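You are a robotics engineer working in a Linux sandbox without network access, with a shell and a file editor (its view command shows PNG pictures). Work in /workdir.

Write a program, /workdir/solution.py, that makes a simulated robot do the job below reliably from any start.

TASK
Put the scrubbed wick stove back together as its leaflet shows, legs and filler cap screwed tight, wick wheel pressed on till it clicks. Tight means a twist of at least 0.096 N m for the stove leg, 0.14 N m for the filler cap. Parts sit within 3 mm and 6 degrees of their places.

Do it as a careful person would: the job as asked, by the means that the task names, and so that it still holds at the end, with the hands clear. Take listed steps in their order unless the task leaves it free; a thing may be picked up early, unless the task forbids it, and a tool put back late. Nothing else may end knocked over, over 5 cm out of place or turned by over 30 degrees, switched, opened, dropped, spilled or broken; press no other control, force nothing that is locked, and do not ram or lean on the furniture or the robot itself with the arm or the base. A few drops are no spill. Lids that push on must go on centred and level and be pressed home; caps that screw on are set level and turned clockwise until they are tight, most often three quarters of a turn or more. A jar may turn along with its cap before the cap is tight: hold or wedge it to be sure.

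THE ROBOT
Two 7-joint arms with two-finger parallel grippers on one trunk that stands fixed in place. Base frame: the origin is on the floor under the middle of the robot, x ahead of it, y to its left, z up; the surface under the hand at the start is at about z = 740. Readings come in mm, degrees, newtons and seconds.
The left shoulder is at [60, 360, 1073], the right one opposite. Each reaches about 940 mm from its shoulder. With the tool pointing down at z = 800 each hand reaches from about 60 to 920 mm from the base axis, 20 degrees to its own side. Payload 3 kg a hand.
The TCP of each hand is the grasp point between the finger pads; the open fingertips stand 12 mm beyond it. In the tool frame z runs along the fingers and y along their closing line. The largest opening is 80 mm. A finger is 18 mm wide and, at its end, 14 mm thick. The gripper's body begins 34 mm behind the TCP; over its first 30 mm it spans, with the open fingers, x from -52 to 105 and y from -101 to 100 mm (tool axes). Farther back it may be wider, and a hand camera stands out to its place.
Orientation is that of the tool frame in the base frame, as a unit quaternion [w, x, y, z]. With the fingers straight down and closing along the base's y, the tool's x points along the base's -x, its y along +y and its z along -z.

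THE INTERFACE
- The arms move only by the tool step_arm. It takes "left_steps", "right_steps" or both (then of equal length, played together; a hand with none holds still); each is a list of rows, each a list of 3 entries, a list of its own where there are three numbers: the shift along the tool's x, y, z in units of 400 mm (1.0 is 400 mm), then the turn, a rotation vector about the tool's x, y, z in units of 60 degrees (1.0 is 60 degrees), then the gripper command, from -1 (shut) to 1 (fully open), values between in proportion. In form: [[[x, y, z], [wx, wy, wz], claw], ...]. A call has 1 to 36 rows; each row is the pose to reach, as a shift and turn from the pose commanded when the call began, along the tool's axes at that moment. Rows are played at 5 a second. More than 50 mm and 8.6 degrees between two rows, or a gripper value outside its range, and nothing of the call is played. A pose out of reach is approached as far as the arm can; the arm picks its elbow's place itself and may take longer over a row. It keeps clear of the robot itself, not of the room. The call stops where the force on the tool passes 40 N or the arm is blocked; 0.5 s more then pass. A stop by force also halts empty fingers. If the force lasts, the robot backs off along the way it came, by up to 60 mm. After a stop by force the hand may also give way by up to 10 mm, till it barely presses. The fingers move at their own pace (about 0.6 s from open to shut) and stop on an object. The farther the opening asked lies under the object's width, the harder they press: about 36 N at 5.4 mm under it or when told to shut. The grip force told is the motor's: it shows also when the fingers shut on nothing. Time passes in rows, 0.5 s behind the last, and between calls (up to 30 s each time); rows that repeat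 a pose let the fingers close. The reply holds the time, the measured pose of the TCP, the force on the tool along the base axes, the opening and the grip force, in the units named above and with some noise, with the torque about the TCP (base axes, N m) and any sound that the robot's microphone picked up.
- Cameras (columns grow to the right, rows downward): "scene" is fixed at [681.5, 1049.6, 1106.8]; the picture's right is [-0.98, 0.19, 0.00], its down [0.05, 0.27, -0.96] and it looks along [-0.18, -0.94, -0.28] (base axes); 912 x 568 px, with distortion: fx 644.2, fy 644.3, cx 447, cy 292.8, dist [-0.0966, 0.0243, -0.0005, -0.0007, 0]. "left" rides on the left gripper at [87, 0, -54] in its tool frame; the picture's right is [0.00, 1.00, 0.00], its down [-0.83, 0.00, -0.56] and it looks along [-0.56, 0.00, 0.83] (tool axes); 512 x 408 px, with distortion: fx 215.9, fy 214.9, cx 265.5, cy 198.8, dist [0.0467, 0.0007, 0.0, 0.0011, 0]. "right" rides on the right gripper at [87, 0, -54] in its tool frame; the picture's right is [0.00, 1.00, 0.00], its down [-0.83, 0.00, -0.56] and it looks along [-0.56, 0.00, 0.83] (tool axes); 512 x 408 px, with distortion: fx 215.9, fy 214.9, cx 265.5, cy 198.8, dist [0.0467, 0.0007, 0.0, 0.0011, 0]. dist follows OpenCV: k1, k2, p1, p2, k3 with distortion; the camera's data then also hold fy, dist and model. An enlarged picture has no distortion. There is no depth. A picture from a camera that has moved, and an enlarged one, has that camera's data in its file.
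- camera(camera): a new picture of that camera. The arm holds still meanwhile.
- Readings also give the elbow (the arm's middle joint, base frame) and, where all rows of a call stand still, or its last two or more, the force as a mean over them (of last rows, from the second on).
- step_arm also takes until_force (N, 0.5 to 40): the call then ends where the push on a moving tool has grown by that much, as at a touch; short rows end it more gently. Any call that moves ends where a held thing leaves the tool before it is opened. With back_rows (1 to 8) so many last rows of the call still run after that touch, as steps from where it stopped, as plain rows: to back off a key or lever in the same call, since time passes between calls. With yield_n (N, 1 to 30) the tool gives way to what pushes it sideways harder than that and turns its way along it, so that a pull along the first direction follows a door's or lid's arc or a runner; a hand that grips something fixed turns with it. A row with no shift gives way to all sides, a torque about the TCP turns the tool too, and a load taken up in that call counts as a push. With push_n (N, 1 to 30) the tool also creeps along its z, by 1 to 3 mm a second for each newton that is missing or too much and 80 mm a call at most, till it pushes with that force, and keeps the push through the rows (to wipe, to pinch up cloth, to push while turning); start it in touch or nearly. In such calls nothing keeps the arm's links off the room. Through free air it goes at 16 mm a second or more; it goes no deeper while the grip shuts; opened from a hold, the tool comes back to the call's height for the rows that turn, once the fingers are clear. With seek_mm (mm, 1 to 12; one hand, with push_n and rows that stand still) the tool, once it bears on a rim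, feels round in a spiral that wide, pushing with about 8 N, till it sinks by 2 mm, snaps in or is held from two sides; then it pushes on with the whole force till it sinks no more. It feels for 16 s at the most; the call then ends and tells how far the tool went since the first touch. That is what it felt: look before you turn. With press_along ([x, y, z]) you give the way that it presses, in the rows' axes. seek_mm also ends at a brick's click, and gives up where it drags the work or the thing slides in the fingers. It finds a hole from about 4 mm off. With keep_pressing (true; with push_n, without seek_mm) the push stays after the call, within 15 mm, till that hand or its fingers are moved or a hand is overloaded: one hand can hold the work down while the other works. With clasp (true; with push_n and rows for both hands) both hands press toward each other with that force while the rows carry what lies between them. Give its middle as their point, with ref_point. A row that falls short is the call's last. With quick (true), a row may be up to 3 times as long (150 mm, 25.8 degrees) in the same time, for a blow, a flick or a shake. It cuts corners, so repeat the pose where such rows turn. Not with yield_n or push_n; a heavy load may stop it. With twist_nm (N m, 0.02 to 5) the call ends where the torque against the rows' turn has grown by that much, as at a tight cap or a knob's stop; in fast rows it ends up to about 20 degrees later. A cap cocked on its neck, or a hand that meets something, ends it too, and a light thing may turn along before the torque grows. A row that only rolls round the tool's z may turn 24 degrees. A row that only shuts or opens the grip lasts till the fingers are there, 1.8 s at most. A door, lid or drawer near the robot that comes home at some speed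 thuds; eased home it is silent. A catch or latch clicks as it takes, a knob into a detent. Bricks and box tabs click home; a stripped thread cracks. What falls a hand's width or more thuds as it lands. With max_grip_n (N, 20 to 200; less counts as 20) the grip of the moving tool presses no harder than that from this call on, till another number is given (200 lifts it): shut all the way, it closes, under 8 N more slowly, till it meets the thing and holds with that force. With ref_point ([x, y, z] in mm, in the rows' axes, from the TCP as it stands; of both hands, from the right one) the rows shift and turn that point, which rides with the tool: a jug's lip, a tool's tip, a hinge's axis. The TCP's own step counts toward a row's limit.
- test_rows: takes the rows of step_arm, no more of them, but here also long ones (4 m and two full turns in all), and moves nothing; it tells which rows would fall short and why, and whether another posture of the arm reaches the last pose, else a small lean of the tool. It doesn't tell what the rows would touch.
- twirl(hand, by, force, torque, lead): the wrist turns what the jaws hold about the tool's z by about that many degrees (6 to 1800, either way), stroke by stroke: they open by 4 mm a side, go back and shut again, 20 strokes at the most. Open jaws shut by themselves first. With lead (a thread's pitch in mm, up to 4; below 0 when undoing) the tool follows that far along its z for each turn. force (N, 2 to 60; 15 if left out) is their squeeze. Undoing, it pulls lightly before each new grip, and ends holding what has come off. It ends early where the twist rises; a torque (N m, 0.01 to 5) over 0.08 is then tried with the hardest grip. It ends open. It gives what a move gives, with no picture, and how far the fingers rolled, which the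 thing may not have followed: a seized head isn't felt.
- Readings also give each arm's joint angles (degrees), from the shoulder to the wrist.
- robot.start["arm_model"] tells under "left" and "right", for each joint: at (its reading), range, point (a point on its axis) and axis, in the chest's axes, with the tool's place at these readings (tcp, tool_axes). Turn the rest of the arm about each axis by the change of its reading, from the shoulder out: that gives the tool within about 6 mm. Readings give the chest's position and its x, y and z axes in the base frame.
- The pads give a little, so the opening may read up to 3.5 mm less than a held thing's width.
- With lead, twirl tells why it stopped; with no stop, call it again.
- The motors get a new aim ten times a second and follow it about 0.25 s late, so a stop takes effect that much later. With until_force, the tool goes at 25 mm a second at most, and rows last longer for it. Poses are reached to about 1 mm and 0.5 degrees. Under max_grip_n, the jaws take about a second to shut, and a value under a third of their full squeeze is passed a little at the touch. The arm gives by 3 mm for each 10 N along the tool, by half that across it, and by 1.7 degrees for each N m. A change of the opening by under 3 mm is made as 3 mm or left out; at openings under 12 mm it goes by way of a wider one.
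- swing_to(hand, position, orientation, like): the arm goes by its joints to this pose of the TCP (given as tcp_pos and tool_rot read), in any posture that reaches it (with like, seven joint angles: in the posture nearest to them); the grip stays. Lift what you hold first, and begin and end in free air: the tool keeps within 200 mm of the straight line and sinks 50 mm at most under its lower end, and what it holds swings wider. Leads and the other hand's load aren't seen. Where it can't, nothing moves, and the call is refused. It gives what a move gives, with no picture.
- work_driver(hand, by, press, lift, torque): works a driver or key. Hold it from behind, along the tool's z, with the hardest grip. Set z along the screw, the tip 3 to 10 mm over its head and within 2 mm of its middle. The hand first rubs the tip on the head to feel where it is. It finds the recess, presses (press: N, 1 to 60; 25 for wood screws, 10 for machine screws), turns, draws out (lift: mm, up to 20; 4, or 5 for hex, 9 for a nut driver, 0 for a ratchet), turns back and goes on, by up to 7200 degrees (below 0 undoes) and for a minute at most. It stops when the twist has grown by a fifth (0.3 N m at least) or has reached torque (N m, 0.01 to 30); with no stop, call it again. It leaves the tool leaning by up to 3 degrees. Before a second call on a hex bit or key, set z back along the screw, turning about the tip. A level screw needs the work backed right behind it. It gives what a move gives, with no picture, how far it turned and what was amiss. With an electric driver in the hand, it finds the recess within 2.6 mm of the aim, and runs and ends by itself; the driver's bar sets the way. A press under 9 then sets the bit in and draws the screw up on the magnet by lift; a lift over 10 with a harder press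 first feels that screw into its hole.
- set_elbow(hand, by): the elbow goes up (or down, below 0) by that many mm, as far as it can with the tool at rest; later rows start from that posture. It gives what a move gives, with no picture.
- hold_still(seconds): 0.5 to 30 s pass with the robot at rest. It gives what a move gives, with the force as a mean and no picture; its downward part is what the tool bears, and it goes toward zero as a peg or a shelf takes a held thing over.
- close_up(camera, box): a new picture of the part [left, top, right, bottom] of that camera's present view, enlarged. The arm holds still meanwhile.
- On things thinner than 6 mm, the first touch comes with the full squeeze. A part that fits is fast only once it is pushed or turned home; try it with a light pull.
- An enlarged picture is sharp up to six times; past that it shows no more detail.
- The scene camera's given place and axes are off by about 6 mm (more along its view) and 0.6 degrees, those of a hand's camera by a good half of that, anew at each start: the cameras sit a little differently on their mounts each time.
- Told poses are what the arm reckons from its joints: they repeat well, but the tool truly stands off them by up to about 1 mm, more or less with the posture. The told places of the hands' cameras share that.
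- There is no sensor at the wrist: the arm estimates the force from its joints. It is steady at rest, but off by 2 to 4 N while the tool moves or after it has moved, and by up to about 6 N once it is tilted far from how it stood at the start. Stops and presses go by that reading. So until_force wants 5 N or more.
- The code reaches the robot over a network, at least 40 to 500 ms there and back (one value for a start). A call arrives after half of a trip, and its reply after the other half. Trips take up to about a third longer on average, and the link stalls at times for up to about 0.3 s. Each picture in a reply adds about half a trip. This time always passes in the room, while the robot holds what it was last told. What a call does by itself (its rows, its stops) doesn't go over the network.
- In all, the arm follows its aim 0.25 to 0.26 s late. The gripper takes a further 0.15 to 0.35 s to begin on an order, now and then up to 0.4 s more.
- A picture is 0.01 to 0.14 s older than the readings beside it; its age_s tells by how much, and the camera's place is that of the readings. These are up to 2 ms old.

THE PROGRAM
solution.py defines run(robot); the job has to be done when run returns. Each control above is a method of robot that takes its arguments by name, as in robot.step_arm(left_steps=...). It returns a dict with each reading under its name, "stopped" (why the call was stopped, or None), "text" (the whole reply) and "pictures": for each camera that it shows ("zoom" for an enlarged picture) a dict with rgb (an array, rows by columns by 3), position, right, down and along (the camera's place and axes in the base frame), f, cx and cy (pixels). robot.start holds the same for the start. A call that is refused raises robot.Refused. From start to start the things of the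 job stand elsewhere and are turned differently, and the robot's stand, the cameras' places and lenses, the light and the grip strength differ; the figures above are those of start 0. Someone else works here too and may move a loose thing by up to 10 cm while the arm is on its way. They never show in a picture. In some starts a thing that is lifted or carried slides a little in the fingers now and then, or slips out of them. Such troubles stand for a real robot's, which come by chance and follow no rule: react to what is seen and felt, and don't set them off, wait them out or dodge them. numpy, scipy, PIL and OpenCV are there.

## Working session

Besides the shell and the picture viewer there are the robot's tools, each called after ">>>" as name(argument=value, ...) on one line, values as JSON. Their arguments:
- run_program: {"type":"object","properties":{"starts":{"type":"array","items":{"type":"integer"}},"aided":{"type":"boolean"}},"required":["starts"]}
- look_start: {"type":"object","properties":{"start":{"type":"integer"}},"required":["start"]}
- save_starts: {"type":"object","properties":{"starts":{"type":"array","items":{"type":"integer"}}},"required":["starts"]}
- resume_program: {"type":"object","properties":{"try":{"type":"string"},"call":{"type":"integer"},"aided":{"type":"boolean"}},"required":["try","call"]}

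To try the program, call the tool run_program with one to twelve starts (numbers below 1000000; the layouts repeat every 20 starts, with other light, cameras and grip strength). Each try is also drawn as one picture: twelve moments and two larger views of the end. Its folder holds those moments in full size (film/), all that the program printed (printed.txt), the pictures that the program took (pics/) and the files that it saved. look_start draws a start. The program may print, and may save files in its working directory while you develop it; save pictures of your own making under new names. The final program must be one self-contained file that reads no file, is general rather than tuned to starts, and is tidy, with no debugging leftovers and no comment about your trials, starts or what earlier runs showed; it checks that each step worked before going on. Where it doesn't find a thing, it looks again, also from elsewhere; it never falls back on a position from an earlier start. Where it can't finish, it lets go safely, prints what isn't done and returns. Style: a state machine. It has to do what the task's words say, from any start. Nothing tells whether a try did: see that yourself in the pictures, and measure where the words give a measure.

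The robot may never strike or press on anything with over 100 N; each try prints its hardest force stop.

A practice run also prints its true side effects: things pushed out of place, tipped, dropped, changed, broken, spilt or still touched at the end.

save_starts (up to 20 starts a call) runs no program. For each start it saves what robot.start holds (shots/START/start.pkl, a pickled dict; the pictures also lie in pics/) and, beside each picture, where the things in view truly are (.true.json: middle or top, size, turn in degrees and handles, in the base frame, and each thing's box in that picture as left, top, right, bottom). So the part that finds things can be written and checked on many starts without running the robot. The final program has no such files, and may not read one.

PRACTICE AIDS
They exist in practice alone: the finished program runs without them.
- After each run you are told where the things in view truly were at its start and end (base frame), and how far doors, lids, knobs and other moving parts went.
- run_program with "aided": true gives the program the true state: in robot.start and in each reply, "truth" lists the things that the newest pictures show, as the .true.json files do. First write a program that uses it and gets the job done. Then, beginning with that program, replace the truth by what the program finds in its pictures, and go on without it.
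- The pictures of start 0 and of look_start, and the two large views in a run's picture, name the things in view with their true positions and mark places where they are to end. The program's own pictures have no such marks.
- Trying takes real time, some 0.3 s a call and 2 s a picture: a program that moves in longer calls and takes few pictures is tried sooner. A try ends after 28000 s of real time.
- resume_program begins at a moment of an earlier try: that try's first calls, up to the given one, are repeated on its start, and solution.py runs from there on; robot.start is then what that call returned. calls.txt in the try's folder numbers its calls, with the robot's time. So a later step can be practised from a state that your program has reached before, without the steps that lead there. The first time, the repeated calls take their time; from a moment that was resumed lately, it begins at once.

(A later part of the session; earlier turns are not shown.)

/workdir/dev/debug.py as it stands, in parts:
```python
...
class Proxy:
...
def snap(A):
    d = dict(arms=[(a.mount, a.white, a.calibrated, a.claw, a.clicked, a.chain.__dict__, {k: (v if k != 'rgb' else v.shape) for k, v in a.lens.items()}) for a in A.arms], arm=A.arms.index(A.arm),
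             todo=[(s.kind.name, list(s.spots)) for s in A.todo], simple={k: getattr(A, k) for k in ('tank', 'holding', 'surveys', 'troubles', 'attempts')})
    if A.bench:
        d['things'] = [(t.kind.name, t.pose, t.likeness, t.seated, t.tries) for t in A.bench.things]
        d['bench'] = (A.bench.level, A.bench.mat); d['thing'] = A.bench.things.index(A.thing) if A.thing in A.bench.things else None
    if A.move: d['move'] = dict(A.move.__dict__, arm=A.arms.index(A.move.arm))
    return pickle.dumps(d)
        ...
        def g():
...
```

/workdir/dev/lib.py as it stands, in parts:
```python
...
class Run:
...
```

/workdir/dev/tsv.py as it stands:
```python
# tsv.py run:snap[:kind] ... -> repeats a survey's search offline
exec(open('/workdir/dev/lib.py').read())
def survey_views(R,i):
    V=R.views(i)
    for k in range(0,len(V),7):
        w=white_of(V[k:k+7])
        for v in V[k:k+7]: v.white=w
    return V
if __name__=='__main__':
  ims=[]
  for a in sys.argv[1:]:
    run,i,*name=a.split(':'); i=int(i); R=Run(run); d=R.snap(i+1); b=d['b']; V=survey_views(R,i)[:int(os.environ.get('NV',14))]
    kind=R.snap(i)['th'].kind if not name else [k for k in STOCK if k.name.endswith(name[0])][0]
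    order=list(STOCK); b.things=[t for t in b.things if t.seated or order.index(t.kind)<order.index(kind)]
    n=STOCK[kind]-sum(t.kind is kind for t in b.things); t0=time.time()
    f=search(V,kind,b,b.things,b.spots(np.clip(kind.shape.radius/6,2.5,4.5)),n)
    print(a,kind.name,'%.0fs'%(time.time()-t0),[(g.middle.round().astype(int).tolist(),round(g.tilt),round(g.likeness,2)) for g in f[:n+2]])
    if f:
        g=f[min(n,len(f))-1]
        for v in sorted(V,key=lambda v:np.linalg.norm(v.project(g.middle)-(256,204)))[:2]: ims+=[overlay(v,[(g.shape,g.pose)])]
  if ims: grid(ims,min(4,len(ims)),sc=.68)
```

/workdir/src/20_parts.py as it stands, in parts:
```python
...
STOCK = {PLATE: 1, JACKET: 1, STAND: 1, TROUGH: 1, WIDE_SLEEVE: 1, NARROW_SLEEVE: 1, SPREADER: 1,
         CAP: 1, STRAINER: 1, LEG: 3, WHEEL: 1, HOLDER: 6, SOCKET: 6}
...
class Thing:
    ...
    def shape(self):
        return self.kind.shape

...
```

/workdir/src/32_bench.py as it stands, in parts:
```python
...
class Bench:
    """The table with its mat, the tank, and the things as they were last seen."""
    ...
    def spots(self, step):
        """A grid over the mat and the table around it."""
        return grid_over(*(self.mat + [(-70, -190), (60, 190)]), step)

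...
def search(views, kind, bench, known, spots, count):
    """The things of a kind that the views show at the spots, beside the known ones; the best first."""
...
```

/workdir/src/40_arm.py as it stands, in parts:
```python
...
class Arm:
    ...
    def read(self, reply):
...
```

>>> run_program(starts=[31,33,34,36,37,38,20,22,24,26,29,45])

```text
start 31: the program ran to its end; ended at 2318 s after 919 calls; force stops 0; side effects: none; picture: runs/020_start31/film.png
truly, at the start (base frame, mm): brass wick holder middle [343.0, 332.0, 770.0], turned 155.0 degrees; brass wick holder middle [344.0, 240.0, 770.0], turned -59.0 degrees; brass wick holder middle [364.0, 202.0, 770.0], turned 31.0 degrees; brass wick holder middle [454.0, 195.0, 770.0], turned 54.0 degrees; brass wick holder middle [439.0, 271.0, 770.0], turned -50.0 degrees; brass wick holder middle [319.0, 147.0, 746.0], turned 91.0 degrees; wick trough middle [425.0, -205.0, 762.0], turned -90.0 degrees; narrow flame sleeve middle [612.0, -35.0, 785.0], turned -13.0 degrees; wide flame sleeve middle [691.0, 171.0, 786.0], turned -6.0 degrees; chimney jacket middle [571.0, -196.0, 798.0], turned 85.0 degrees; flame spreader middle [422.0, -327.0, 762.0], turned -62.0 degrees; stove top plate middle [579.0, 372.0, 757.0], turned 92.0 degrees; pot stand middle [582.0, -401.0, 766.0], turned 85.0 degrees; stove leg middle [395.0, 300.0, 823.0], turned -90.0 degrees; stove leg middle [395.0, 350.0, 823.0], turned -90.0 degrees; stove leg middle [395.0, 400.0, 823.0], turned -90.0 degrees
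truly, at the end (base frame, mm): brass wick holder middle [423.0, 15.0, 822.0], turned 159.0 degrees; brass wick holder middle [487.0, -23.0, 822.0], turned -58.0 degrees; brass wick holder middle [455.0, 33.0, 822.0], turned 28.0 degrees; brass wick holder middle [455.0, -41.0, 822.0], turned 55.0 degrees; brass wick holder middle [423.0, -23.0, 822.0], turned -90.0 degrees; brass wick holder middle [487.0, 14.0, 822.0], turned 145.0 degrees; wick trough middle [455.0, -4.0, 834.0], turned -150.0 degrees; narrow flame sleeve middle [612.0, -35.0, 785.0], turned -12.0 degrees; wide flame sleeve middle [691.0, 171.0, 786.0], turned -6.0 degrees; chimney jacket middle [571.0, -196.0, 798.0], turned 85.0 degrees; flame spreader middle [422.0, -327.0, 762.0], turned -62.0 degrees; stove top plate middle [579.0, 372.0, 757.0], turned 92.0 degrees; pot stand middle [582.0, -401.0, 766.0], turned 85.0 degrees; stove leg middle [545.0, -5.0, 875.0], turned -88.0 degrees; stove leg middle [410.0, 74.0, 875.0], turned -85.0 degrees; stove leg middle [451.0, 249.0, 759.0], turned -124.0 degrees
carry: dropped
carry: dropped
carry: dropped
carry: dropped
carry: dropped
carry: dropped
carry: dropped
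seat: the right hand met something
seat: the right hand met something
not done: 1 x leg
not done: 1 x narrow sleeve
not done: 1 x wide sleeve
not done: 1 x jacket
not done: 1 x flame spreader
not done: 1 x top plate
not done: 1 x pot stand

start 33: the program ran to its end; ended at 4174 s after 1697 calls; force stops 0; side effects: stove spreader on the floor; stove plate was dropped, not set down; stove leg0 was dropped, not set down; stove trough was dropped, not set down; stove spreader was dropped, not set down; stove support was dropped, not set down; picture: runs/020_start33/film.png
truly, at the start (base frame, mm): brass wick holder middle [491.0, 156.0, 770.0], turned -34.0 degrees; brass wick holder middle [479.0, 314.0, 770.0], turned 43.0 degrees; brass wick holder middle [425.0, 335.0, 770.0], turned 83.0 degrees; brass wick holder middle [363.0, 331.0, 770.0], turned -108.0 degrees; brass wick holder middle [447.0, 130.0, 770.0], turned 19.0 degrees; brass wick holder middle [461.0, 214.0, 770.0], turned 104.0 degrees; wick trough middle [425.0, -205.0, 762.0], turned -90.0 degrees; narrow flame sleeve middle [651.0, 17.0, 785.0], turned 160.0 degrees; wide flame sleeve middle [628.0, 123.0, 786.0], turned -90.0 degrees; chimney jacket middle [625.0, -150.0, 798.0], turned -90.0 degrees; flame spreader middle [333.0, -342.0, 760.0], turned 104.0 degrees; stove top plate middle [617.0, 329.0, 757.0], turned -94.0 degrees; pot stand middle [660.0, -380.0, 766.0], turned -177.0 degrees; fuel strainer middle [341.0, -409.0, 761.0], turned -67.0 degrees; stove leg middle [395.0, 300.0, 823.0], turned -90.0 degrees; stove leg middle [395.0, 350.0, 823.0], turned -90.0 degrees
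truly, at the end (base frame, mm): brass wick holder middle [486.0, -24.0, 822.0], turned -35.0 degrees; brass wick holder middle [422.0, -24.0, 822.0], turned 41.0 degrees; brass wick holder middle [486.0, 13.0, 822.0], turned 17.0 degrees; brass wick holder middle [454.0, 31.0, 822.0], turned 17.0 degrees; brass wick holder middle [455.0, -43.0, 822.0], turned 88.0 degrees; wick trough middle [454.0, -6.0, 834.0], turned -150.0 degrees; narrow flame sleeve middle [453.0, -7.0, 861.0], turned -64.0 degrees; wide flame sleeve middle [455.0, -6.0, 862.0], turned 11.0 degrees; chimney jacket middle [454.0, -6.0, 874.0], turned -86.0 degrees; flame spreader middle [616.0, -265.0, 12.0], turned 107.0 degrees; stove top plate middle [454.0, -6.0, 945.0], turned -91.0 degrees; pot stand middle [454.0, -5.0, 956.0], turned -151.0 degrees; stove leg middle [409.0, -83.0, 875.0], turned 34.0 degrees; stove leg middle [544.0, -6.0, 875.0], turned -97.0 degrees; stove leg middle [409.0, 72.0, 875.0], turned -90.0 degrees; filler cap middle [371.0, -6.0, 819.0], turned -148.0 degrees
carry: dropped
carry: dropped
carry: dropped
carry: dropped
carry: dropped
carry: dropped
carry: dropped
locate: the leg is not where it was
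carry: dropped
carry: dropped
carry: dropped
carry: dropped
choose: no flame spreader is to be seen
carry: dropped
carry: dropped

start 34: the program ran to its end; ended at 3564 s after 1431 calls; force stops 0; side effects: stove plate was dropped, not set down; stove leg1 was dropped, not set down; stove jacket was dropped, not set down; stove leg0 was dropped, not set down; stove support was dropped, not set down; stove trough was dropped, not set down; picture: runs/020_start34/film.png
truly, at the start (base frame, mm): brass wick holder middle [430.0, 164.0, 760.0], turned 21.0 degrees; brass wick holder middle [484.0, 317.0, 770.0], turned 7.0 degrees; brass wick holder middle [578.0, 240.0, 770.0], turned -119.0 degrees; brass wick holder middle [569.0, 210.0, 770.0], turned -32.0 degrees; brass wick holder middle [526.0, 491.0, 760.0], turned -25.0 degrees; brass wick holder middle [533.0, 393.0, 770.0], turned -76.0 degrees; wick trough middle [525.0, -155.0, 762.0], turned -90.0 degrees; narrow flame sleeve middle [796.0, 72.0, 785.0], turned -132.0 degrees; wide flame sleeve middle [728.0, 173.0, 786.0], turned -90.0 degrees; chimney jacket middle [725.0, -100.0, 798.0], turned -90.0 degrees; flame spreader middle [447.0, -284.0, 762.0], turned 119.0 degrees; stove top plate middle [720.0, 436.0, 757.0], turned 129.0 degrees; pot stand middle [693.0, -329.0, 766.0], turned 94.0 degrees; fuel strainer middle [447.0, -384.0, 761.0], turned 58.0 degrees; stove leg middle [495.0, 350.0, 823.0], turned -90.0 degrees; stove leg middle [495.0, 400.0, 823.0], turned -90.0 degrees
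truly, at the end (base frame, mm): brass wick holder middle [586.0, 27.0, 822.0], turned 24.0 degrees; brass wick holder middle [522.0, 27.0, 822.0], turned 9.0 degrees; brass wick holder middle [554.0, 9.0, 822.0], turned -120.0 degrees; brass wick holder middle [586.0, 64.0, 822.0], turned -29.0 degrees; brass wick holder middle [506.0, 188.0, 756.0], turned 43.0 degrees; brass wick holder middle [554.0, 83.0, 822.0], turned -63.0 degrees; wick trough middle [553.0, 45.0, 834.0], turned -150.0 degrees; narrow flame sleeve middle [688.0, 285.0, 778.0], turned 92.0 degrees; wide flame sleeve middle [554.0, 46.0, 862.0], turned -96.0 degrees; chimney jacket middle [829.0, -143.0, 803.0], turned 13.0 degrees; flame spreader middle [447.0, -284.0, 762.0], turned 119.0 degrees; stove top plate middle [554.0, 45.0, 945.0], turned 151.0 degrees; pot stand middle [554.0, 45.0, 956.0], turned 91.0 degrees; fuel strainer middle [471.0, 45.0, 816.0], turned 66.0 degrees; stove leg middle [644.0, 46.0, 875.0], turned -85.0 degrees; stove leg middle [510.0, -33.0, 875.0], turned -77.0 degrees
carry: dropped
carry: dropped
plan: no way to take the wick wheel
carry: dropped
seat: the filler cap does not go into its place
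seat: the filler cap does not go into its place
carry: dropped
plan: no way to take the wick holder
carry: dropped
carry: dropped
carry: dropped
carry: dropped
plan: no way to take the narrow sleeve
carry: dropped
carry: dropped
plan: no way to take the jacket
carry: dropped
carry: dropped

start 36: the program ran to its end; ended at 3468 s after 1382 calls; force stops 0; side effects: stove leg0 on the floor; stove cap on the floor; picture: runs/020_start36/film.png
truly, at the start (base frame, mm): brass wick holder middle [462.0, 324.0, 770.0], turned 93.0 degrees; brass wick holder middle [446.0, 119.0, 770.0], turned 52.0 degrees; brass wick holder middle [443.0, 351.0, 770.0], turned 168.0 degrees; brass wick holder middle [538.0, 242.0, 770.0], turned -93.0 degrees; brass wick holder middle [419.0, 259.0, 746.0], turned -79.0 degrees; brass wick holder middle [506.0, 83.0, 770.0], turned 15.0 degrees; wick trough middle [525.0, -255.0, 762.0], turned -90.0 degrees; narrow flame sleeve middle [756.0, -87.0, 785.0], turned -80.0 degrees; wide flame sleeve middle [783.0, 63.0, 786.0], turned -111.0 degrees; chimney jacket middle [725.0, -200.0, 798.0], turned -90.0 degrees; flame spreader middle [560.0, -406.0, 762.0], turned -89.0 degrees; stove top plate middle [685.0, 309.0, 757.0], turned -83.0 degrees; pot stand middle [776.0, -408.0, 766.0], turned -89.0 degrees; fuel strainer middle [600.0, -505.0, 751.0], turned 68.0 degrees; stove leg middle [495.0, 250.0, 823.0], turned -90.0 degrees; stove leg middle [495.0, 300.0, 823.0], turned -90.0 degrees
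truly, at the end (base frame, mm): brass wick holder middle [587.0, -73.0, 822.0], turned 99.0 degrees; brass wick holder middle [587.0, -36.0, 822.0], turned 53.0 degrees; brass wick holder middle [523.0, -37.0, 822.0], turned 162.0 degrees; brass wick holder middle [555.0, -18.0, 822.0], turned -111.0 degrees; brass wick holder middle [511.0, 53.0, 756.0], turned -61.0 degrees; brass wick holder middle [523.0, -74.0, 822.0], turned 19.0 degrees; wick trough middle [556.0, -55.0, 834.0], turned -90.0 degrees; narrow flame sleeve middle [756.0, -87.0, 785.0], turned -80.0 degrees; wide flame sleeve middle [783.0, 63.0, 786.0], turned -111.0 degrees; chimney jacket middle [725.0, -200.0, 798.0], turned -90.0 degrees; flame spreader middle [560.0, -406.0, 762.0], turned -89.0 degrees; stove top plate middle [685.0, 309.0, 757.0], turned -83.0 degrees; pot stand middle [776.0, -408.0, 766.0], turned -89.0 degrees; fuel strainer middle [472.0, -56.0, 816.0], turned 54.0 degrees; stove leg middle [117.0, -37.0, 9.0], turned 18.0 degrees; stove leg middle [510.0, 23.0, 875.0], turned -82.0 degrees
carry: dropped
carry: dropped
seat: the wick wheel does not go into its place
seat: the wick wheel does not go into its place
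carry: dropped
choose: no filler cap is to be seen
carry: dropped
carry: dropped
plan: no way to take the wick holder
carry: dropped
carry: dropped
carry: dropped
locate: the leg is not where it was
locate: the leg is not where it was
locate: the leg is not where it was
locate: the leg is not where it was
choose: no leg is to be seen
not done: 1 x leg
not done: 1 x narrow sleeve
not done: 1 x wide sleeve
not done: 1 x jacket
not done: 1 x flame spreader
not done: 1 x top plate
not done: 1 x pot stand

start 37: the program ran to its end; ended at 1333 s after 616 calls; force stops 0; side effects: none; picture: runs/020_start37/film.png
truly, at the start (base frame, mm): brass wick holder middle [513.0, 372.0, 770.0], turned -3.0 degrees; brass wick holder middle [604.0, 275.0, 770.0], turned -16.0 degrees; brass wick holder middle [586.0, 414.0, 770.0], turned -122.0 degrees; brass wick holder middle [513.0, 187.0, 770.0], turned 121.0 degrees; brass wick holder middle [546.0, 133.0, 770.0], turned 178.0 degrees; brass wick holder middle [588.0, 382.0, 770.0], turned -16.0 degrees; wick trough middle [524.0, -190.0, 762.0], turned 1.0 degrees; narrow flame sleeve middle [772.0, -21.0, 785.0], turned 20.0 degrees; wide flame sleeve middle [778.0, 123.0, 786.0], turned -90.0 degrees; chimney jacket middle [775.0, -150.0, 798.0], turned -90.0 degrees; flame spreader middle [545.0, -330.0, 762.0], turned -90.0 degrees; stove top plate middle [763.0, 401.0, 757.0], turned -19.0 degrees; pot stand middle [759.0, -368.0, 766.0], turned 119.0 degrees; fuel strainer middle [596.0, -439.0, 761.0], turned -172.0 degrees; stove leg middle [545.0, 300.0, 823.0], turned -90.0 degrees; stove leg middle [545.0, 350.0, 823.0], turned -90.0 degrees
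truly, at the end (base frame, mm): brass wick holder middle [636.0, -24.0, 822.0], turned -4.0 degrees; brass wick holder middle [571.0, 13.0, 822.0], turned -24.0 degrees; brass wick holder middle [603.0, -43.0, 822.0], turned -126.0 degrees; brass wick holder middle [603.0, 31.0, 822.0], turned 117.0 degrees; brass wick holder middle [551.0, 176.0, 756.0], turned 86.0 degrees; brass wick holder middle [572.0, -24.0, 822.0], turned -50.0 degrees; wick trough middle [468.0, -213.0, 757.0], turned -76.0 degrees; narrow flame sleeve middle [772.0, -21.0, 785.0], turned 20.0 degrees; wide flame sleeve middle [778.0, 123.0, 786.0], turned -90.0 degrees; chimney jacket middle [775.0, -150.0, 798.0], turned -90.0 degrees; flame spreader middle [545.0, -330.0, 762.0], turned -90.0 degrees; stove top plate middle [763.0, 401.0, 757.0], turned -19.0 degrees; pot stand middle [759.0, -368.0, 766.0], turned 119.0 degrees; stove leg middle [545.0, 300.0, 823.0], turned -90.0 degrees; stove leg middle [545.0, 350.0, 823.0], turned -90.0 degrees; stove leg middle [545.0, 400.0, 823.0], turned -90.0 degrees
carry: dropped
carry: dropped
survey: the right arm fell short
survey: the right arm fell short
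survey: the right arm fell short
survey: the right arm fell short
carry: dropped
survey: the right arm fell short
survey: the right arm fell short
survey: the right arm fell short
survey: the right arm fell short
carry: dropped
survey: the right arm fell short
survey: the right arm fell short
survey: the right arm fell short
survey: the right arm fell short
carry: dropped
survey: the right arm fell short
survey: the right arm fell short
survey: the right arm fell short
survey: the right arm fell short
not done: 1 x wick trough
not done: 3 x leg
not done: 1 x narrow sleeve
not done: 1 x wide sleeve
not done: 1 x jacket
not done: 1 x flame spreader
not done: 1 x top plate
not done: 1 x pot stand

start 38: the program ran to its end; ended at 5118 s after 1974 calls; force stops 0; side effects: stove strainer on the floor; stove leg2 was dropped, not set down; stove plate was dropped, not set down; stove jacket was dropped, not set down; stove outer was dropped, not set down; stove trough was dropped, not set down; picture: runs/020_start38/film.png
truly, at the start (base frame, mm): brass wick holder middle [401.0, 317.0, 770.0], turned 86.0 degrees; brass wick holder middle [507.0, 188.0, 770.0], turned -65.0 degrees; brass wick holder middle [397.0, 153.0, 770.0], turned 111.0 degrees; brass wick holder middle [369.0, 269.0, 746.0], turned -87.0 degrees; brass wick holder middle [587.0, 164.0, 770.0], turned -21.0 degrees; brass wick holder middle [462.0, 214.0, 770.0], turned 1.0 degrees; wick trough middle [448.0, -214.0, 762.0], turned -7.0 degrees; narrow flame sleeve middle [730.0, 9.0, 785.0], turned 56.0 degrees; wide flame sleeve middle [678.0, 123.0, 786.0], turned -90.0 degrees; chimney jacket middle [675.0, -150.0, 798.0], turned -90.0 degrees; flame spreader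 middle [445.0, -330.0, 762.0], turned -90.0 degrees; stove top plate middle [632.0, 317.0, 757.0], turned -90.0 degrees; pot stand middle [670.0, -427.0, 766.0], turned 38.0 degrees; fuel strainer middle [493.0, -391.0, 761.0], turned -97.0 degrees; stove leg middle [445.0, 300.0, 823.0], turned -90.0 degrees; stove leg middle [445.0, 350.0, 823.0], turned -90.0 degrees
truly, at the end (base frame, mm): brass wick holder middle [470.0, 13.0, 822.0], turned -161.0 degrees; brass wick holder middle [470.0, -24.0, 822.0], turned -50.0 degrees; brass wick holder middle [534.0, 13.0, 822.0], turned -170.0 degrees; brass wick holder middle [502.0, -42.0, 822.0], turned -11.0 degrees; brass wick holder middle [502.0, 31.0, 822.0], turned 6.0 degrees; wick trough middle [503.0, -6.0, 836.0], turned -30.0 degrees; narrow flame sleeve middle [595.0, 133.0, 778.0], turned -162.0 degrees; wide flame sleeve middle [503.0, -4.0, 864.0], turned -87.0 degrees; chimney jacket middle [502.0, -4.0, 876.0], turned -81.0 degrees; flame spreader middle [445.0, -330.0, 762.0], turned -90.0 degrees; stove top plate middle [502.0, -5.0, 945.0], turned -90.0 degrees; pot stand middle [503.0, -5.0, 956.0], turned 30.0 degrees; stove leg middle [592.0, -5.0, 875.0], turned -84.0 degrees; stove leg middle [457.0, -83.0, 875.0], turned -80.0 degrees; stove leg middle [457.0, 73.0, 875.0], turned -79.0 degrees; filler cap middle [419.0, -5.0, 820.0], turned -180.0 degrees
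carry: dropped
choose: no fuel strainer is to be seen
carry: dropped
locate: the wick wheel is not where it was
pick: the wick wheel has moved
locate: the wick wheel is not where it was
pick: the wick wheel has moved
carry: dropped
carry: dropped
carry: dropped
carry: dropped
carry: dropped
carry: dropped
carry: dropped
plan: no way to take the narrow sleeve
carry: dropped
carry: dropped
the jacket is 3.6 mm and 1 degrees off
the jacket is 3.0 mm and 2 degrees off
carry: dropped
carry: dropped
pick: the pot stand has moved

start 20: the program did not end by itself; ended at 154 s after 98 calls; force stops 0; side effects: none; picture: runs/020_start20/film.png
truly, at the start (base frame, mm): brass wick holder middle [534.0, 316.0, 770.0], turned -107.0 degrees; brass wick holder middle [570.0, 298.0, 770.0], turned 176.0 degrees; brass wick holder middle [510.0, 492.0, 760.0], turned -1.0 degrees; brass wick holder middle [458.0, 196.0, 770.0], turned 116.0 degrees; brass wick holder middle [426.0, 372.0, 760.0], turned 0.0 degrees; brass wick holder middle [519.0, 230.0, 770.0], turned -107.0 degrees; wick trough middle [525.0, -155.0, 762.0], turned -90.0 degrees; narrow flame sleeve middle [643.0, 227.0, 785.0], turned -118.0 degrees; wide flame sleeve middle [760.0, 154.0, 786.0], turned -113.0 degrees; chimney jacket middle [756.0, 5.0, 798.0], turned 93.0 degrees; flame spreader middle [495.0, -280.0, 762.0], turned -90.0 degrees; stove top plate middle [725.0, 421.0, 757.0], turned 89.0 degrees; pot stand middle [736.0, -364.0, 766.0], turned -4.0 degrees; fuel strainer middle [571.0, -273.0, 761.0], turned -128.0 degrees; stove leg middle [495.0, 350.0, 823.0], turned -90.0 degrees; stove leg middle [495.0, 400.0, 823.0], turned -90.0 degrees
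truly, at the end (base frame, mm): brass wick holder middle [534.0, 316.0, 770.0], turned -107.0 degrees; brass wick holder middle [570.0, 298.0, 770.0], turned 176.0 degrees; brass wick holder middle [510.0, 492.0, 760.0], turned -1.0 degrees; brass wick holder middle [458.0, 196.0, 770.0], turned 116.0 degrees; brass wick holder middle [426.0, 372.0, 760.0], turned 0.0 degrees; brass wick holder middle [519.0, 230.0, 770.0], turned -107.0 degrees; wick trough middle [525.0, -155.0, 762.0], turned -90.0 degrees; narrow flame sleeve middle [643.0, 227.0, 785.0], turned -118.0 degrees; wide flame sleeve middle [760.0, 154.0, 786.0], turned -113.0 degrees; chimney jacket middle [756.0, 5.0, 798.0], turned 93.0 degrees; flame spreader middle [495.0, -280.0, 762.0], turned -90.0 degrees; stove top plate middle [725.0, 421.0, 757.0], turned 89.0 degrees; pot stand middle [736.0, -364.0, 766.0], turned -4.0 degrees; fuel strainer middle [571.0, -273.0, 761.0], turned -128.0 degrees; stove leg middle [495.0, 350.0, 823.0], turned -90.0 degrees; stove leg middle [495.0, 400.0, 823.0], turned -90.0 degrees

start 22: the program ran to its end; ended at 2687 s after 1038 calls; force stops 0; side effects: none; picture: runs/020_start22/film.png
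truly, at the start (base frame, mm): brass wick holder middle [417.0, 129.0, 770.0], turned 83.0 degrees; brass wick holder middle [446.0, 70.0, 770.0], turned 176.0 degrees; brass wick holder middle [365.0, 119.0, 746.0], turned -91.0 degrees; brass wick holder middle [501.0, 312.0, 770.0], turned -124.0 degrees; brass wick holder middle [394.0, 209.0, 770.0], turned -47.0 degrees; brass wick holder middle [379.0, 37.0, 760.0], turned -141.0 degrees; wick trough middle [475.0, -255.0, 762.0], turned -90.0 degrees; narrow flame sleeve middle [744.0, -85.0, 785.0], turned 25.0 degrees; wide flame sleeve middle [723.0, 88.0, 786.0], turned 77.0 degrees; chimney jacket middle [675.0, -200.0, 798.0], turned -90.0 degrees; flame spreader middle [400.0, -438.0, 762.0], turned 149.0 degrees; stove top plate middle [639.0, 284.0, 757.0], turned -179.0 degrees; pot stand middle [672.0, -434.0, 766.0], turned -9.0 degrees; fuel strainer middle [429.0, -508.0, 751.0], turned -73.0 degrees; stove leg middle [445.0, 250.0, 823.0], turned -90.0 degrees; stove leg middle [445.0, 300.0, 823.0], turned -90.0 degrees
truly, at the end (base frame, mm): brass wick holder middle [537.0, -37.0, 822.0], turned 80.0 degrees; brass wick holder middle [537.0, -73.0, 822.0], turned 177.0 degrees; brass wick holder middle [505.0, -18.0, 822.0], turned 156.0 degrees; brass wick holder middle [473.0, -36.0, 822.0], turned -134.0 degrees; brass wick holder middle [473.0, -74.0, 822.0], turned -40.0 degrees; brass wick holder middle [507.0, -71.0, 808.0], turned 92.0 degrees; wick trough middle [505.0, -56.0, 834.0], turned -150.0 degrees; narrow flame sleeve middle [744.0, -85.0, 785.0], turned 25.0 degrees; wide flame sleeve middle [723.0, 88.0, 786.0], turned 77.0 degrees; chimney jacket middle [675.0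, -200.0, 798.0], turned -90.0 degrees; flame spreader middle [400.0, -438.0, 762.0], turned 149.0 degrees; stove top plate middle [639.0, 284.0, 757.0], turned -179.0 degrees; pot stand middle [672.0, -434.0, 766.0], turned -9.0 degrees; fuel strainer middle [422.0, -55.0, 816.0], turned -60.0 degrees; stove leg middle [460.0, -133.0, 875.0], turned -80.0 degrees; stove leg middle [595.0, -55.0, 875.0], turned -80.0 degrees
carry: dropped
carry: dropped
carry: dropped
seat: the filler cap does not go into its place
seat: the filler cap does not go into its place
carry: dropped
carry: dropped
plan: no way to take the wick holder
carry: dropped
carry: dropped
carry: dropped
plan: no way to take the leg
not done: 1 x leg
not done: 1 x narrow sleeve
not done: 1 x wide sleeve
not done: 1 x jacket
not done: 1 x flame spreader
not done: 1 x top plate
not done: 1 x pot stand

start 24: the program ran to its end; ended at 1200 s after 628 calls; force stops 0; side effects: none; picture: runs/020_start24/film.png
truly, at the start (base frame, mm): brass wick holder middle [530.0, 188.0, 770.0], turned 39.0 degrees; brass wick holder middle [582.0, 188.0, 770.0], turned 168.0 degrees; brass wick holder middle [493.0, 210.0, 770.0], turned -90.0 degrees; brass wick holder middle [475.0, 95.0, 760.0], turned -142.0 degrees; brass wick holder middle [607.0, 114.0, 770.0], turned -136.0 degrees; brass wick holder middle [510.0, 240.0, 770.0], turned -138.0 degrees; wick trough middle [575.0, -255.0, 762.0], turned -90.0 degrees; narrow flame sleeve middle [768.0, -94.0, 785.0], turned 177.0 degrees; wide flame sleeve middle [793.0, 75.0, 786.0], turned 134.0 degrees; chimney jacket middle [775.0, -200.0, 798.0], turned -90.0 degrees; flame spreader middle [612.0, -378.0, 762.0],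 turned 156.0 degrees; stove top plate middle [754.0, 301.0, 757.0], turned -77.0 degrees; pot stand middle [799.0, -405.0, 766.0], turned -71.0 degrees; fuel strainer middle [480.0, -335.0, 751.0], turned -75.0 degrees; stove leg middle [545.0, 250.0, 823.0], turned -90.0 degrees; stove leg middle [545.0, 300.0, 823.0], turned -90.0 degrees
truly, at the end (base frame, mm): brass wick holder middle [605.0, -18.0, 822.0], turned 40.0 degrees; brass wick holder middle [637.0, -37.0, 822.0], turned 166.0 degrees; brass wick holder middle [605.0, -92.0, 822.0], turned -93.0 degrees; brass wick holder middle [573.0, -37.0, 822.0], turned -141.0 degrees; brass wick holder middle [606.0, 114.0, 770.0], turned -136.0 degrees; brass wick holder middle [514.0, 227.0, 770.0], turned -134.0 degrees; wick trough middle [575.0, -255.0, 762.0], turned -90.0 degrees; narrow flame sleeve middle [768.0, -94.0, 785.0], turned 177.0 degrees; wide flame sleeve middle [793.0, 75.0, 786.0], turned 134.0 degrees; chimney jacket middle [775.0, -200.0, 798.0], turned -90.0 degrees; flame spreader middle [612.0, -378.0, 762.0], turned 156.0 degrees; stove top plate middle [754.0, 301.0, 757.0], turned -77.0 degrees; pot stand middle [799.0, -405.0, 766.0], turned -71.0 degrees; fuel strainer middle [481.0, -335.0, 751.0], turned -75.0 degrees; stove leg middle [545.0, 250.0, 823.0], turned -90.0 degrees; stove leg middle [545.0, 300.0, 823.0], turned -90.0 degrees
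carry: dropped
survey: the right arm fell short
survey: the right arm fell short
survey: the right arm fell short
survey: the right arm fell short
carry: dropped
survey: the right arm fell short
survey: the right arm fell short
survey: the right arm fell short
survey: the right arm fell short
carry: dropped
survey: the right arm fell short
survey: the right arm fell short
survey: the right arm fell short
survey: the right arm fell short
carry: dropped
survey: the right arm fell short
survey: the right arm fell short
survey: the right arm fell short
survey: the right arm fell short
carry: dropped
survey: the right arm fell short
survey: the right arm fell short
survey: the right arm fell short
survey: the right arm fell short
pick: stopped in row 6 (right hand): the held thing left the tool; the commanded pose is now the measured one
survey: the right arm fell short
survey: the right arm fell short
survey: the right arm fell short
survey: the right arm fell short
not done: 1 x wick trough
not done: 3 x leg
not done: 1 x narrow sleeve
not done: 1 x wide sleeve
not done: 1 x jacket
not done: 1 x flame spreader
not done: 1 x top plate
not done: 1 x pot stand

start 26: the program ran to its end; ended at 4712 s after 1824 calls; force stops 0; side effects: stove wick3 on the floor; stove jacket was dropped, not set down; stove leg2 was dropped, not set down; stove outer was dropped, not set down; stove trough was dropped, not set down; stove spreader was dropped, not set down; picture: runs/020_start26/film.png
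truly, at the start (base frame, mm): brass wick holder middle [494.0, 214.0, 770.0], turned 9.0 degrees; brass wick holder middle [482.0, 417.0, 770.0], turned 174.0 degrees; brass wick holder middle [510.0, 168.0, 770.0], turned 139.0 degrees; brass wick holder middle [415.0, 252.0, 770.0], turned 166.0 degrees; brass wick holder middle [481.0, 304.0, 770.0], turned -11.0 degrees; brass wick holder middle [380.0, 219.0, 760.0], turned -5.0 degrees; wick trough middle [446.0, -205.0, 762.0], turned 18.0 degrees; narrow flame sleeve middle [743.0, -37.0, 785.0], turned 12.0 degrees; wide flame sleeve middle [714.0, 123.0, 786.0], turned 46.0 degrees; chimney jacket middle [675.0, -150.0, 798.0], turned -90.0 degrees; flame spreader middle [495.0, -382.0, 762.0], turned 171.0 degrees; stove top plate middle [615.0, 416.0, 757.0], turned -89.0 degrees; pot stand middle [642.0, -422.0, 766.0], turned -87.0 degrees; fuel strainer middle [580.0, -191.0, 761.0], turned -117.0 degrees; stove leg middle [445.0, 300.0, 823.0], turned -90.0 degrees; stove leg middle [445.0, 350.0, 823.0], turned -90.0 degrees
truly, at the end (base frame, mm): brass wick holder middle [503.0, -42.0, 822.0], turned 10.0 degrees; brass wick holder middle [472.0, 14.0, 822.0], turned 175.0 degrees; brass wick holder middle [536.0, -24.0, 822.0], turned 145.0 degrees; brass wick holder middle [464.0, 150.0, 20.0], turned -67.0 degrees; brass wick holder middle [503.0, 32.0, 822.0], turned -11.0 degrees; wick trough middle [503.0, -6.0, 834.0], turned 29.0 degrees; narrow flame sleeve middle [502.0, -6.0, 861.0], turned 142.0 degrees; wide flame sleeve middle [502.0, -5.0, 862.0], turned 79.0 degrees; chimney jacket middle [503.0, -5.0, 874.0], turned 10.0 degrees; flame spreader middle [488.0, -210.0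, 764.0], turned 173.0 degrees; stove top plate middle [504.0, -5.0, 945.0], turned -90.0 degrees; pot stand middle [503.0, -5.0, 956.0], turned -91.0 degrees; fuel strainer middle [421.0, -5.0, 816.0], turned -163.0 degrees; stove leg middle [594.0, -5.0, 875.0], turned -74.0 degrees; stove leg middle [459.0, -83.0, 875.0], turned -85.0 degrees; stove leg middle [459.0, 73.0, 875.0], turned -74.0 degrees
carry: dropped
pick: the wick wheel has moved
pick: the wick wheel has moved
pick: the wick wheel has moved
pick: the wick wheel has moved
pick: the wick wheel has moved
pick: stopped in row 3 (right hand): the arm was blocked; the commanded pose is now the measured one
pick: stopped in row 3 (right hand): the arm was blocked (hand on something outside); the commanded pose is now the measured one
pick: stopped in row 36 (right hand): the arm was blocked; the commanded pose is now the measured one
pick: stopped in row 36 (right hand): the arm was blocked; the commanded pose is now the measured one
pick: stopped in row 36 (right hand): the arm was blocked; the commanded pose is now the measured one
carry: dropped
choose: no wick holder is to be seen
carry: dropped
carry: dropped
carry: dropped
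carry: dropped
carry: dropped
carry: dropped
carry: dropped
plan: no way to take the flame spreader
carry: dropped
carry: dropped

start 29: the program ran to its end; ended at 5121 s after 2005 calls; force stops 0; side effects: stove outer on the floor; stove inner was dropped, not set down; stove leg1 was dropped, not set down; stove outer was dropped, not set down; stove jacket was dropped, not set down; stove leg2 was dropped, not set down; picture: runs/020_start29/film.png
truly, at the start (base frame, mm): brass wick holder middle [409.0, 206.0, 770.0], turned -119.0 degrees; brass wick holder middle [475.0, 416.0, 770.0], turned -103.0 degrees; brass wick holder middle [483.0, 162.0, 770.0], turned 154.0 degrees; brass wick holder middle [493.0, 318.0, 770.0], turned -14.0 degrees; brass wick holder middle [517.0, 155.0, 770.0], turned -134.0 degrees; brass wick holder middle [362.0, 118.0, 746.0], turned 91.0 degrees; wick trough middle [463.0, -216.0, 762.0], turned -2.0 degrees; narrow flame sleeve middle [687.0, -35.0, 785.0], turned 27.0 degrees; wide flame sleeve middle [708.0, 143.0, 786.0], turned -92.0 degrees; chimney jacket middle [703.0, -151.0, 798.0], turned -5.0 degrees; flame spreader middle [403.0, -335.0, 762.0], turned -12.0 degrees; stove top plate middle [692.0, 368.0, 757.0], turned -177.0 degrees; pot stand middle [695.0, -426.0, 765.0], turned -122.0 degrees; fuel strainer middle [473.0, -318.0, 761.0], turned -87.0 degrees; stove leg middle [445.0, 300.0, 823.0], turned -90.0 degrees; stove leg middle [445.0, 350.0, 823.0], turned -90.0 degrees
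truly, at the end (base frame, mm): brass wick holder middle [504.0, -41.0, 822.0], turned -115.0 degrees; brass wick holder middle [472.0, -23.0, 822.0], turned -96.0 degrees; brass wick holder middle [536.0, -23.0, 822.0], turned 156.0 degrees; brass wick holder middle [504.0, 32.0, 822.0], turned 165.0 degrees; brass wick holder middle [472.0, 14.0, 822.0], turned 28.0 degrees; wick trough middle [505.0, -5.0, 834.0], turned 90.0 degrees; narrow flame sleeve middle [505.0, -5.0, 861.0], turned 29.0 degrees; wide flame sleeve middle [404.0, -99.0, 36.0], turned -174.0 degrees; chimney jacket middle [505.0, -5.0, 874.0], turned -5.0 degrees; flame spreader middle [505.0, -5.0, 901.0], turned -4.0 degrees; stove top plate middle [504.0, -5.0, 945.0], turned 149.0 degrees; pot stand middle [669.0, -242.0, 766.0], turned 174.0 degrees; fuel strainer middle [422.0, -3.0, 816.0], turned -84.0 degrees; stove leg middle [594.0, -5.0, 875.0], turned -76.0 degrees; stove leg middle [459.0, -82.0, 875.0], turned -84.0 degrees; stove leg middle [460.0, 74.0, 875.0], turned -88.0 degrees
carry: dropped
carry: dropped
carry: dropped
seat: the filler cap does not go into its place
seat: the filler cap does not go into its place
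carry: dropped
carry: dropped
pick: the jaws shut to 10.4 mm on the wick holder
carry: dropped
carry: dropped
carry: dropped
carry: dropped
carry: dropped
choose: no wide sleeve is to be seen
carry: dropped
carry: dropped
carry: dropped
carry: dropped
pick: the pot stand has moved
pick: the jaws shut to 0.0 mm on the pot stand
pick: the pot stand has moved
pick: the jaws shut to 0.0 mm on the pot stand

start 45: the program ran to its end; ended at 1261 s after 658 calls; force stops 0; side effects: none; picture: runs/020_start45/film.png
truly, at the start (base frame, mm): brass wick holder middle [679.0, 271.0, 770.0], turned -165.0 degrees; brass wick holder middle [651.0, 242.0, 770.0], turned -90.0 degrees; brass wick holder middle [603.0, 476.0, 770.0], turned -5.0 degrees; brass wick holder middle [630.0, 191.0, 770.0], turned 127.0 degrees; brass wick holder middle [507.0, 403.0, 770.0], turned -84.0 degrees; brass wick holder middle [688.0, 212.0, 770.0], turned -97.0 degrees; wick trough middle [575.0, -155.0, 762.0], turned -90.0 degrees; narrow flame sleeve middle [868.0, 19.0, 781.0], turned -87.0 degrees; wide flame sleeve middle [777.0, 244.0, 786.0], turned -172.0 degrees; chimney jacket middle [795.0, -100.0, 798.0], turned -94.0 degrees; flame spreader middle [589.0, -286.0, 762.0], turned 120.0 degrees; stove top plate middle [790.0, 435.0, 757.0], turned -89.0 degrees; pot stand middle [761.0, -288.0, 766.0], turned -176.0 degrees; fuel strainer middle [633.0, -408.0, 751.0], turned 106.0 degrees; stove leg middle [545.0, 350.0, 823.0], turned -90.0 degrees; stove leg middle [545.0, 400.0, 823.0], turned -90.0 degrees
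truly, at the end (base frame, mm): brass wick holder middle [679.0, 271.0, 770.0], turned -165.0 degrees; brass wick holder middle [605.0, 8.0, 822.0], turned -90.0 degrees; brass wick holder middle [605.0, 82.0, 822.0], turned -47.0 degrees; brass wick holder middle [630.0, 168.0, 770.0], turned 127.0 degrees; brass wick holder middle [637.0, 26.0, 822.0], turned -83.0 degrees; brass wick holder middle [637.0, 63.0, 822.0], turned -97.0 degrees; wick trough middle [586.0, 35.0, 847.0], turned -27.0 degrees; narrow flame sleeve middle [868.0, 19.0, 781.0], turned -87.0 degrees; wide flame sleeve middle [777.0, 244.0, 786.0], turned -172.0 degrees; chimney jacket middle [795.0, -100.0, 798.0], turned -94.0 degrees; flame spreader middle [589.0, -286.0, 762.0], turned 120.0 degrees; stove top plate middle [790.0, 435.0, 757.0], turned -89.0 degrees; pot stand middle [761.0, -288.0, 766.0], turned -176.0 degrees; fuel strainer middle [522.0, 45.0, 816.0], turned 173.0 degrees; stove leg middle [545.0, 350.0, 823.0], turned -90.0 degrees; stove leg middle [660.0, 455.0, 823.0], turned -93.0 degrees
carry: dropped
carry: dropped
survey: the right arm fell short
survey: the right arm fell short
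survey: the right arm fell short
survey: the right arm fell short
carry: dropped
survey: the right arm fell short
survey: the right arm fell short
survey: the right arm fell short
survey: the right arm fell short
carry: dropped
survey: the right arm fell short
survey: the right arm fell short
survey: the right arm fell short
survey: the right arm fell short
carry: dropped
survey: the right arm fell short
survey: the right arm fell short
survey: the right arm fell short
survey: the right arm fell short
carry: dropped
survey: the right arm fell short
survey: the right arm fell short
survey: the right arm fell short
survey: the right arm fell short
not done: 1 x wick trough
not done: 3 x leg
not done: 1 x narrow sleeve
not done: 1 x wide sleeve
not done: 1 x jacket
not done: 1 x flame spreader
not done: 1 x top plate
not done: 1 x pot stand
```

```bash
cd /workdir; tail -5 runs/020_start20/log.txt | cut -c1-250; tail -3 runs/020_start20/calls.txt; cat runs/020_start20/printed.txt; tail -2 runs/020_start20/all.txt | cut -c1-200;  grep -B6 -m1 "fell short" runs/020_start37/log.txt | cut -c1-200; n=$(grep -A1 -m1 "fell short" runs/020_start37/log.txt | tail -1 | awk '{print substr($2,2)}'); awk -v n=$n '$1>=n-6 && $1<=n' runs/020_start37/all.txt | cut -c1-220; nproc; free -g
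```

```text
[0] #0 t0 r0 CALIBRATE 
    tank [555.11  44.67 749.98] -0.019273011103399785
[1] #40 t49 r58 SURVEY 
    stove True [-0.22 -0.67] yaw 0.03 support 0.88
    stove True [-0.02 -0.02] yaw 0.03 support 0.89
96 151.3 s close_up
97 153.6 s step_arm
98 153.7 s close_up
95 step_arm right 7 {} t 151.2 real 785 [656.2, -74.7, 1087.8] [-1.1, -2.3, 0.5] [0.17, -0.29, -0.09] 79.9 [19.8, 24.8, 6.0, 80.6, 1.4, 81.7, 25.4] None
97 step_arm right 7 {} t 153.6 real 787 [641.0, 93.3, 1086.2] [-0.9, -2.2, 1.0] [0.21, -0.19, -0.06] 79.9 [32.7, 47.2, 8.5, 44.4, -1.4, 95.1, 38.7] None
    DROP at row 10 of 13 [646.  -77.3 943.1]
  !!!! dropped
[22] #167 t362 r1312 RECOVER wick wheel
    #169 step_arm {'until_force': 25} p[645.4, -77.4, 1003.1] F[-1.0, 0.2, -2.4] w6.0 
[23] #169 t368 r1316 SURVEY 
    #185 set_elbow {'hand': 'left', 'by': 8.13} p[449.7, 414.5, 1279.8] F[-1.4, -0.1, -1.4] w80.0 
  !!!! the right arm fell short
190 step_arm right 7 {} t 402.6 real 1352 [646.8, -373.9, 1084.6] [0.0, 3.5, 0.5] [-0.36, 0.23, 0.03] 79.8 [-12.7, 11.3, 12.5, 100.7, -2.7, 76.4, 0.2] None
192 step_arm right 7 {} t 405.4 real 1355 [674.9, -484.2, 1170.7] [-2.3, 1.9, -0.9] [-0.14, 0.06, -0.01] 79.8 [-17.3, 18.5, 7.9, 77.7, -3.7, 91.8, -9.5] None
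193 step_arm right 19 {'until_force': 12} t 410.0 real 1359 [675.6, -483.8, 1084.6] [-3.2, 0.3, -2.3] [-0.09, 0.0, -0.05] 79.8 [-17.3, 18.7, 7.5, 90.0, -3.8, 79.3, -9.2] None
195 step_arm right 9 {} t 413.0 real 1363 [766.2, -368.3, 1169.6] [-2.1, 1.9, 0.7] [-0.18, -0.01, -0.17] 79.8 [-3.1, 50.6, 8.6, 25.0, -6.7, 112.4, 0.7] None
2
               total        used        free      shared  buff/cache   available
Mem:               3           0           3           0           0           3
Swap:              0           0           0
```

```bash
cd /workdir; cat > /tmp/s7.py <<'E'
exec(open('/workdir/dev/tsv.py').read().split("if __name__")[0])
import resource, cProfile, pstats
R=Run(sys.argv[1]); 
if not [m for m in R.meta if m['state']==1]: print('no meta'); R=Run(sys.argv[2])
V=survey_views(R,1)[:14]; b=Bench(R.snap(1)['simple']['tank'],V)
pr=cProfile.Profile(); pr.enable()
for kind,n in STOCK.items():
    t0=time.time(); f=search(V,kind,b,b.things,b.spots(np.clip(kind.shape.radius/6,2.5,4.5)),n); b.things+=f[:n]
    print(f'{kind.name:18s} {time.time()-t0:5.1f}s',np.array([g.likeness for g in f[:n+1]]),resource.getrusage(0).ru_maxrss//1024,'MB')
pr.disable(); pstats.Stats(pr).sort_stats('cumtime').print_stats(22)
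E
python /tmp/s7.py 020_start20 020_start34 | cut -c1-150 | grep -v "^$"; for r in runs/020*; do echo $r $(grep -A4 -m1 "SURVEY" $r/log.txt | grep -c "stove True") $(grep -m1 "p plate" $r/log.txt | awk '{print $NF}'); done
```

```text
no meta
top plate           12.0s [0.85 0.28] 358 MB
jacket               4.6s [0.77 0.28] 358 MB
pot stand           15.4s [0.88 0.3 ] 409 MB
wick trough          8.4s [0.8] 409 MB
wide sleeve          5.6s [0.71 0.33] 409 MB
narrow sleeve       30.1s [0.69 0.32] 409 MB
flame spreader       1.6s [0.89] 409 MB
filler cap           1.3s [0.89] 409 MB
fuel strainer        1.1s [0.92] 409 MB
leg                  1.9s [0.89 0.8  0.78 0.13] 409 MB
wick wheel           5.3s [0.81 0.34] 409 MB
wick holder         12.5s [0.8  0.77 0.76 0.7  0.68 0.63 0.43] 409 MB
socket on the mat    2.8s [1.   1.   1.   0.99 0.96 0.95 0.45] 409 MB
         39112644 function calls (39051160 primitive calls) in 102.705 seconds
   Ordered by: cumulative time
   List reduced from 333 to 22 due to restriction <22>
   ncalls  tottime  percall  cumtime  percall filename:lineno(function)
       13    0.112    0.009  102.698    7.900 /workdir/src/32_bench.py:262(search)
       30    4.729    0.158   57.646    1.922 /workdir/src/32_bench.py:185(guesses)
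      158    0.008    0.000   37.823    0.239 /workdir/src/32_bench.py:248(settle)
    32939    1.366    0.000   32.825    0.001 /workdir/src/30_vision.py:54(outline)
      300    0.006    0.000   31.378    0.105 /workdir/src/32_bench.py:214(refine)
    16041    2.276    0.000   29.449    0.002 /workdir/src/30_vision.py:149(match_edges)
     5376    1.071    0.000   19.363    0.004 /workdir/src/32_bench.py:168(contrast_merit)
   808494   19.080    0.000   19.080    0.000 {method 'reduce' of 'numpy.ufunc' objects}
      348    0.410    0.001   18.632    0.054 /workdir/src/30_vision.py:185(fit)
     3321    0.211    0.000   15.806    0.005 /workdir/src/30_vision.py:210(support)
   123457    8.159    0.000   15.545    0.000 /workdir/src/30_vision.py:36(project)
412234/350794    0.075    0.000   12.776    0.000 {built-in method builtins.max}
     1536    0.022    0.000   12.661    0.008 /workdir/src/32_bench.py:223(<lambda>)
    32939    1.369    0.000   12.135    0.000 /workdir/src/20_parts.py:49(edges)
      768    5.556    0.007   10.990    0.014 /workdir/src/32_bench.py:43(resting)
    92215    0.520    0.000    9.498    0.000 /workdir/src/30_vision.py:100(sample)
    37139    2.422    0.000    9.432    0.000 /workdir/src/30_vision.py:138(behind_fingers)
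    45987    2.661    0.000    9.352    0.000 /workdir/src/30_vision.py:50(inside)
    48415    3.346    0.000    9.097    0.000 /workdir/src/20_parts.py:71(hides)
    37139    0.972    0.000    8.689    0.000 /workdir/src/30_vision.py:108(screened)
   518638    7.786    0.000    7.886    0.000 /workdir/src/10_geometry.py:42(apply)
    46741    0.034    0.000    6.663    0.000 {method 'all' of 'numpy.ndarray' objects}
runs/020_start20 2
runs/020_start22 1 530s
runs/020_start24 1 629s
runs/020_start26 1 537s
runs/020_start29 1 671s
runs/020_start31 1 535s
runs/020_start33 1 639s
runs/020_start34 1 643s
runs/020_start36 1 622s
runs/020_start37 1 505s
runs/020_start38 1 684s
runs/020_start45 1 552s
```

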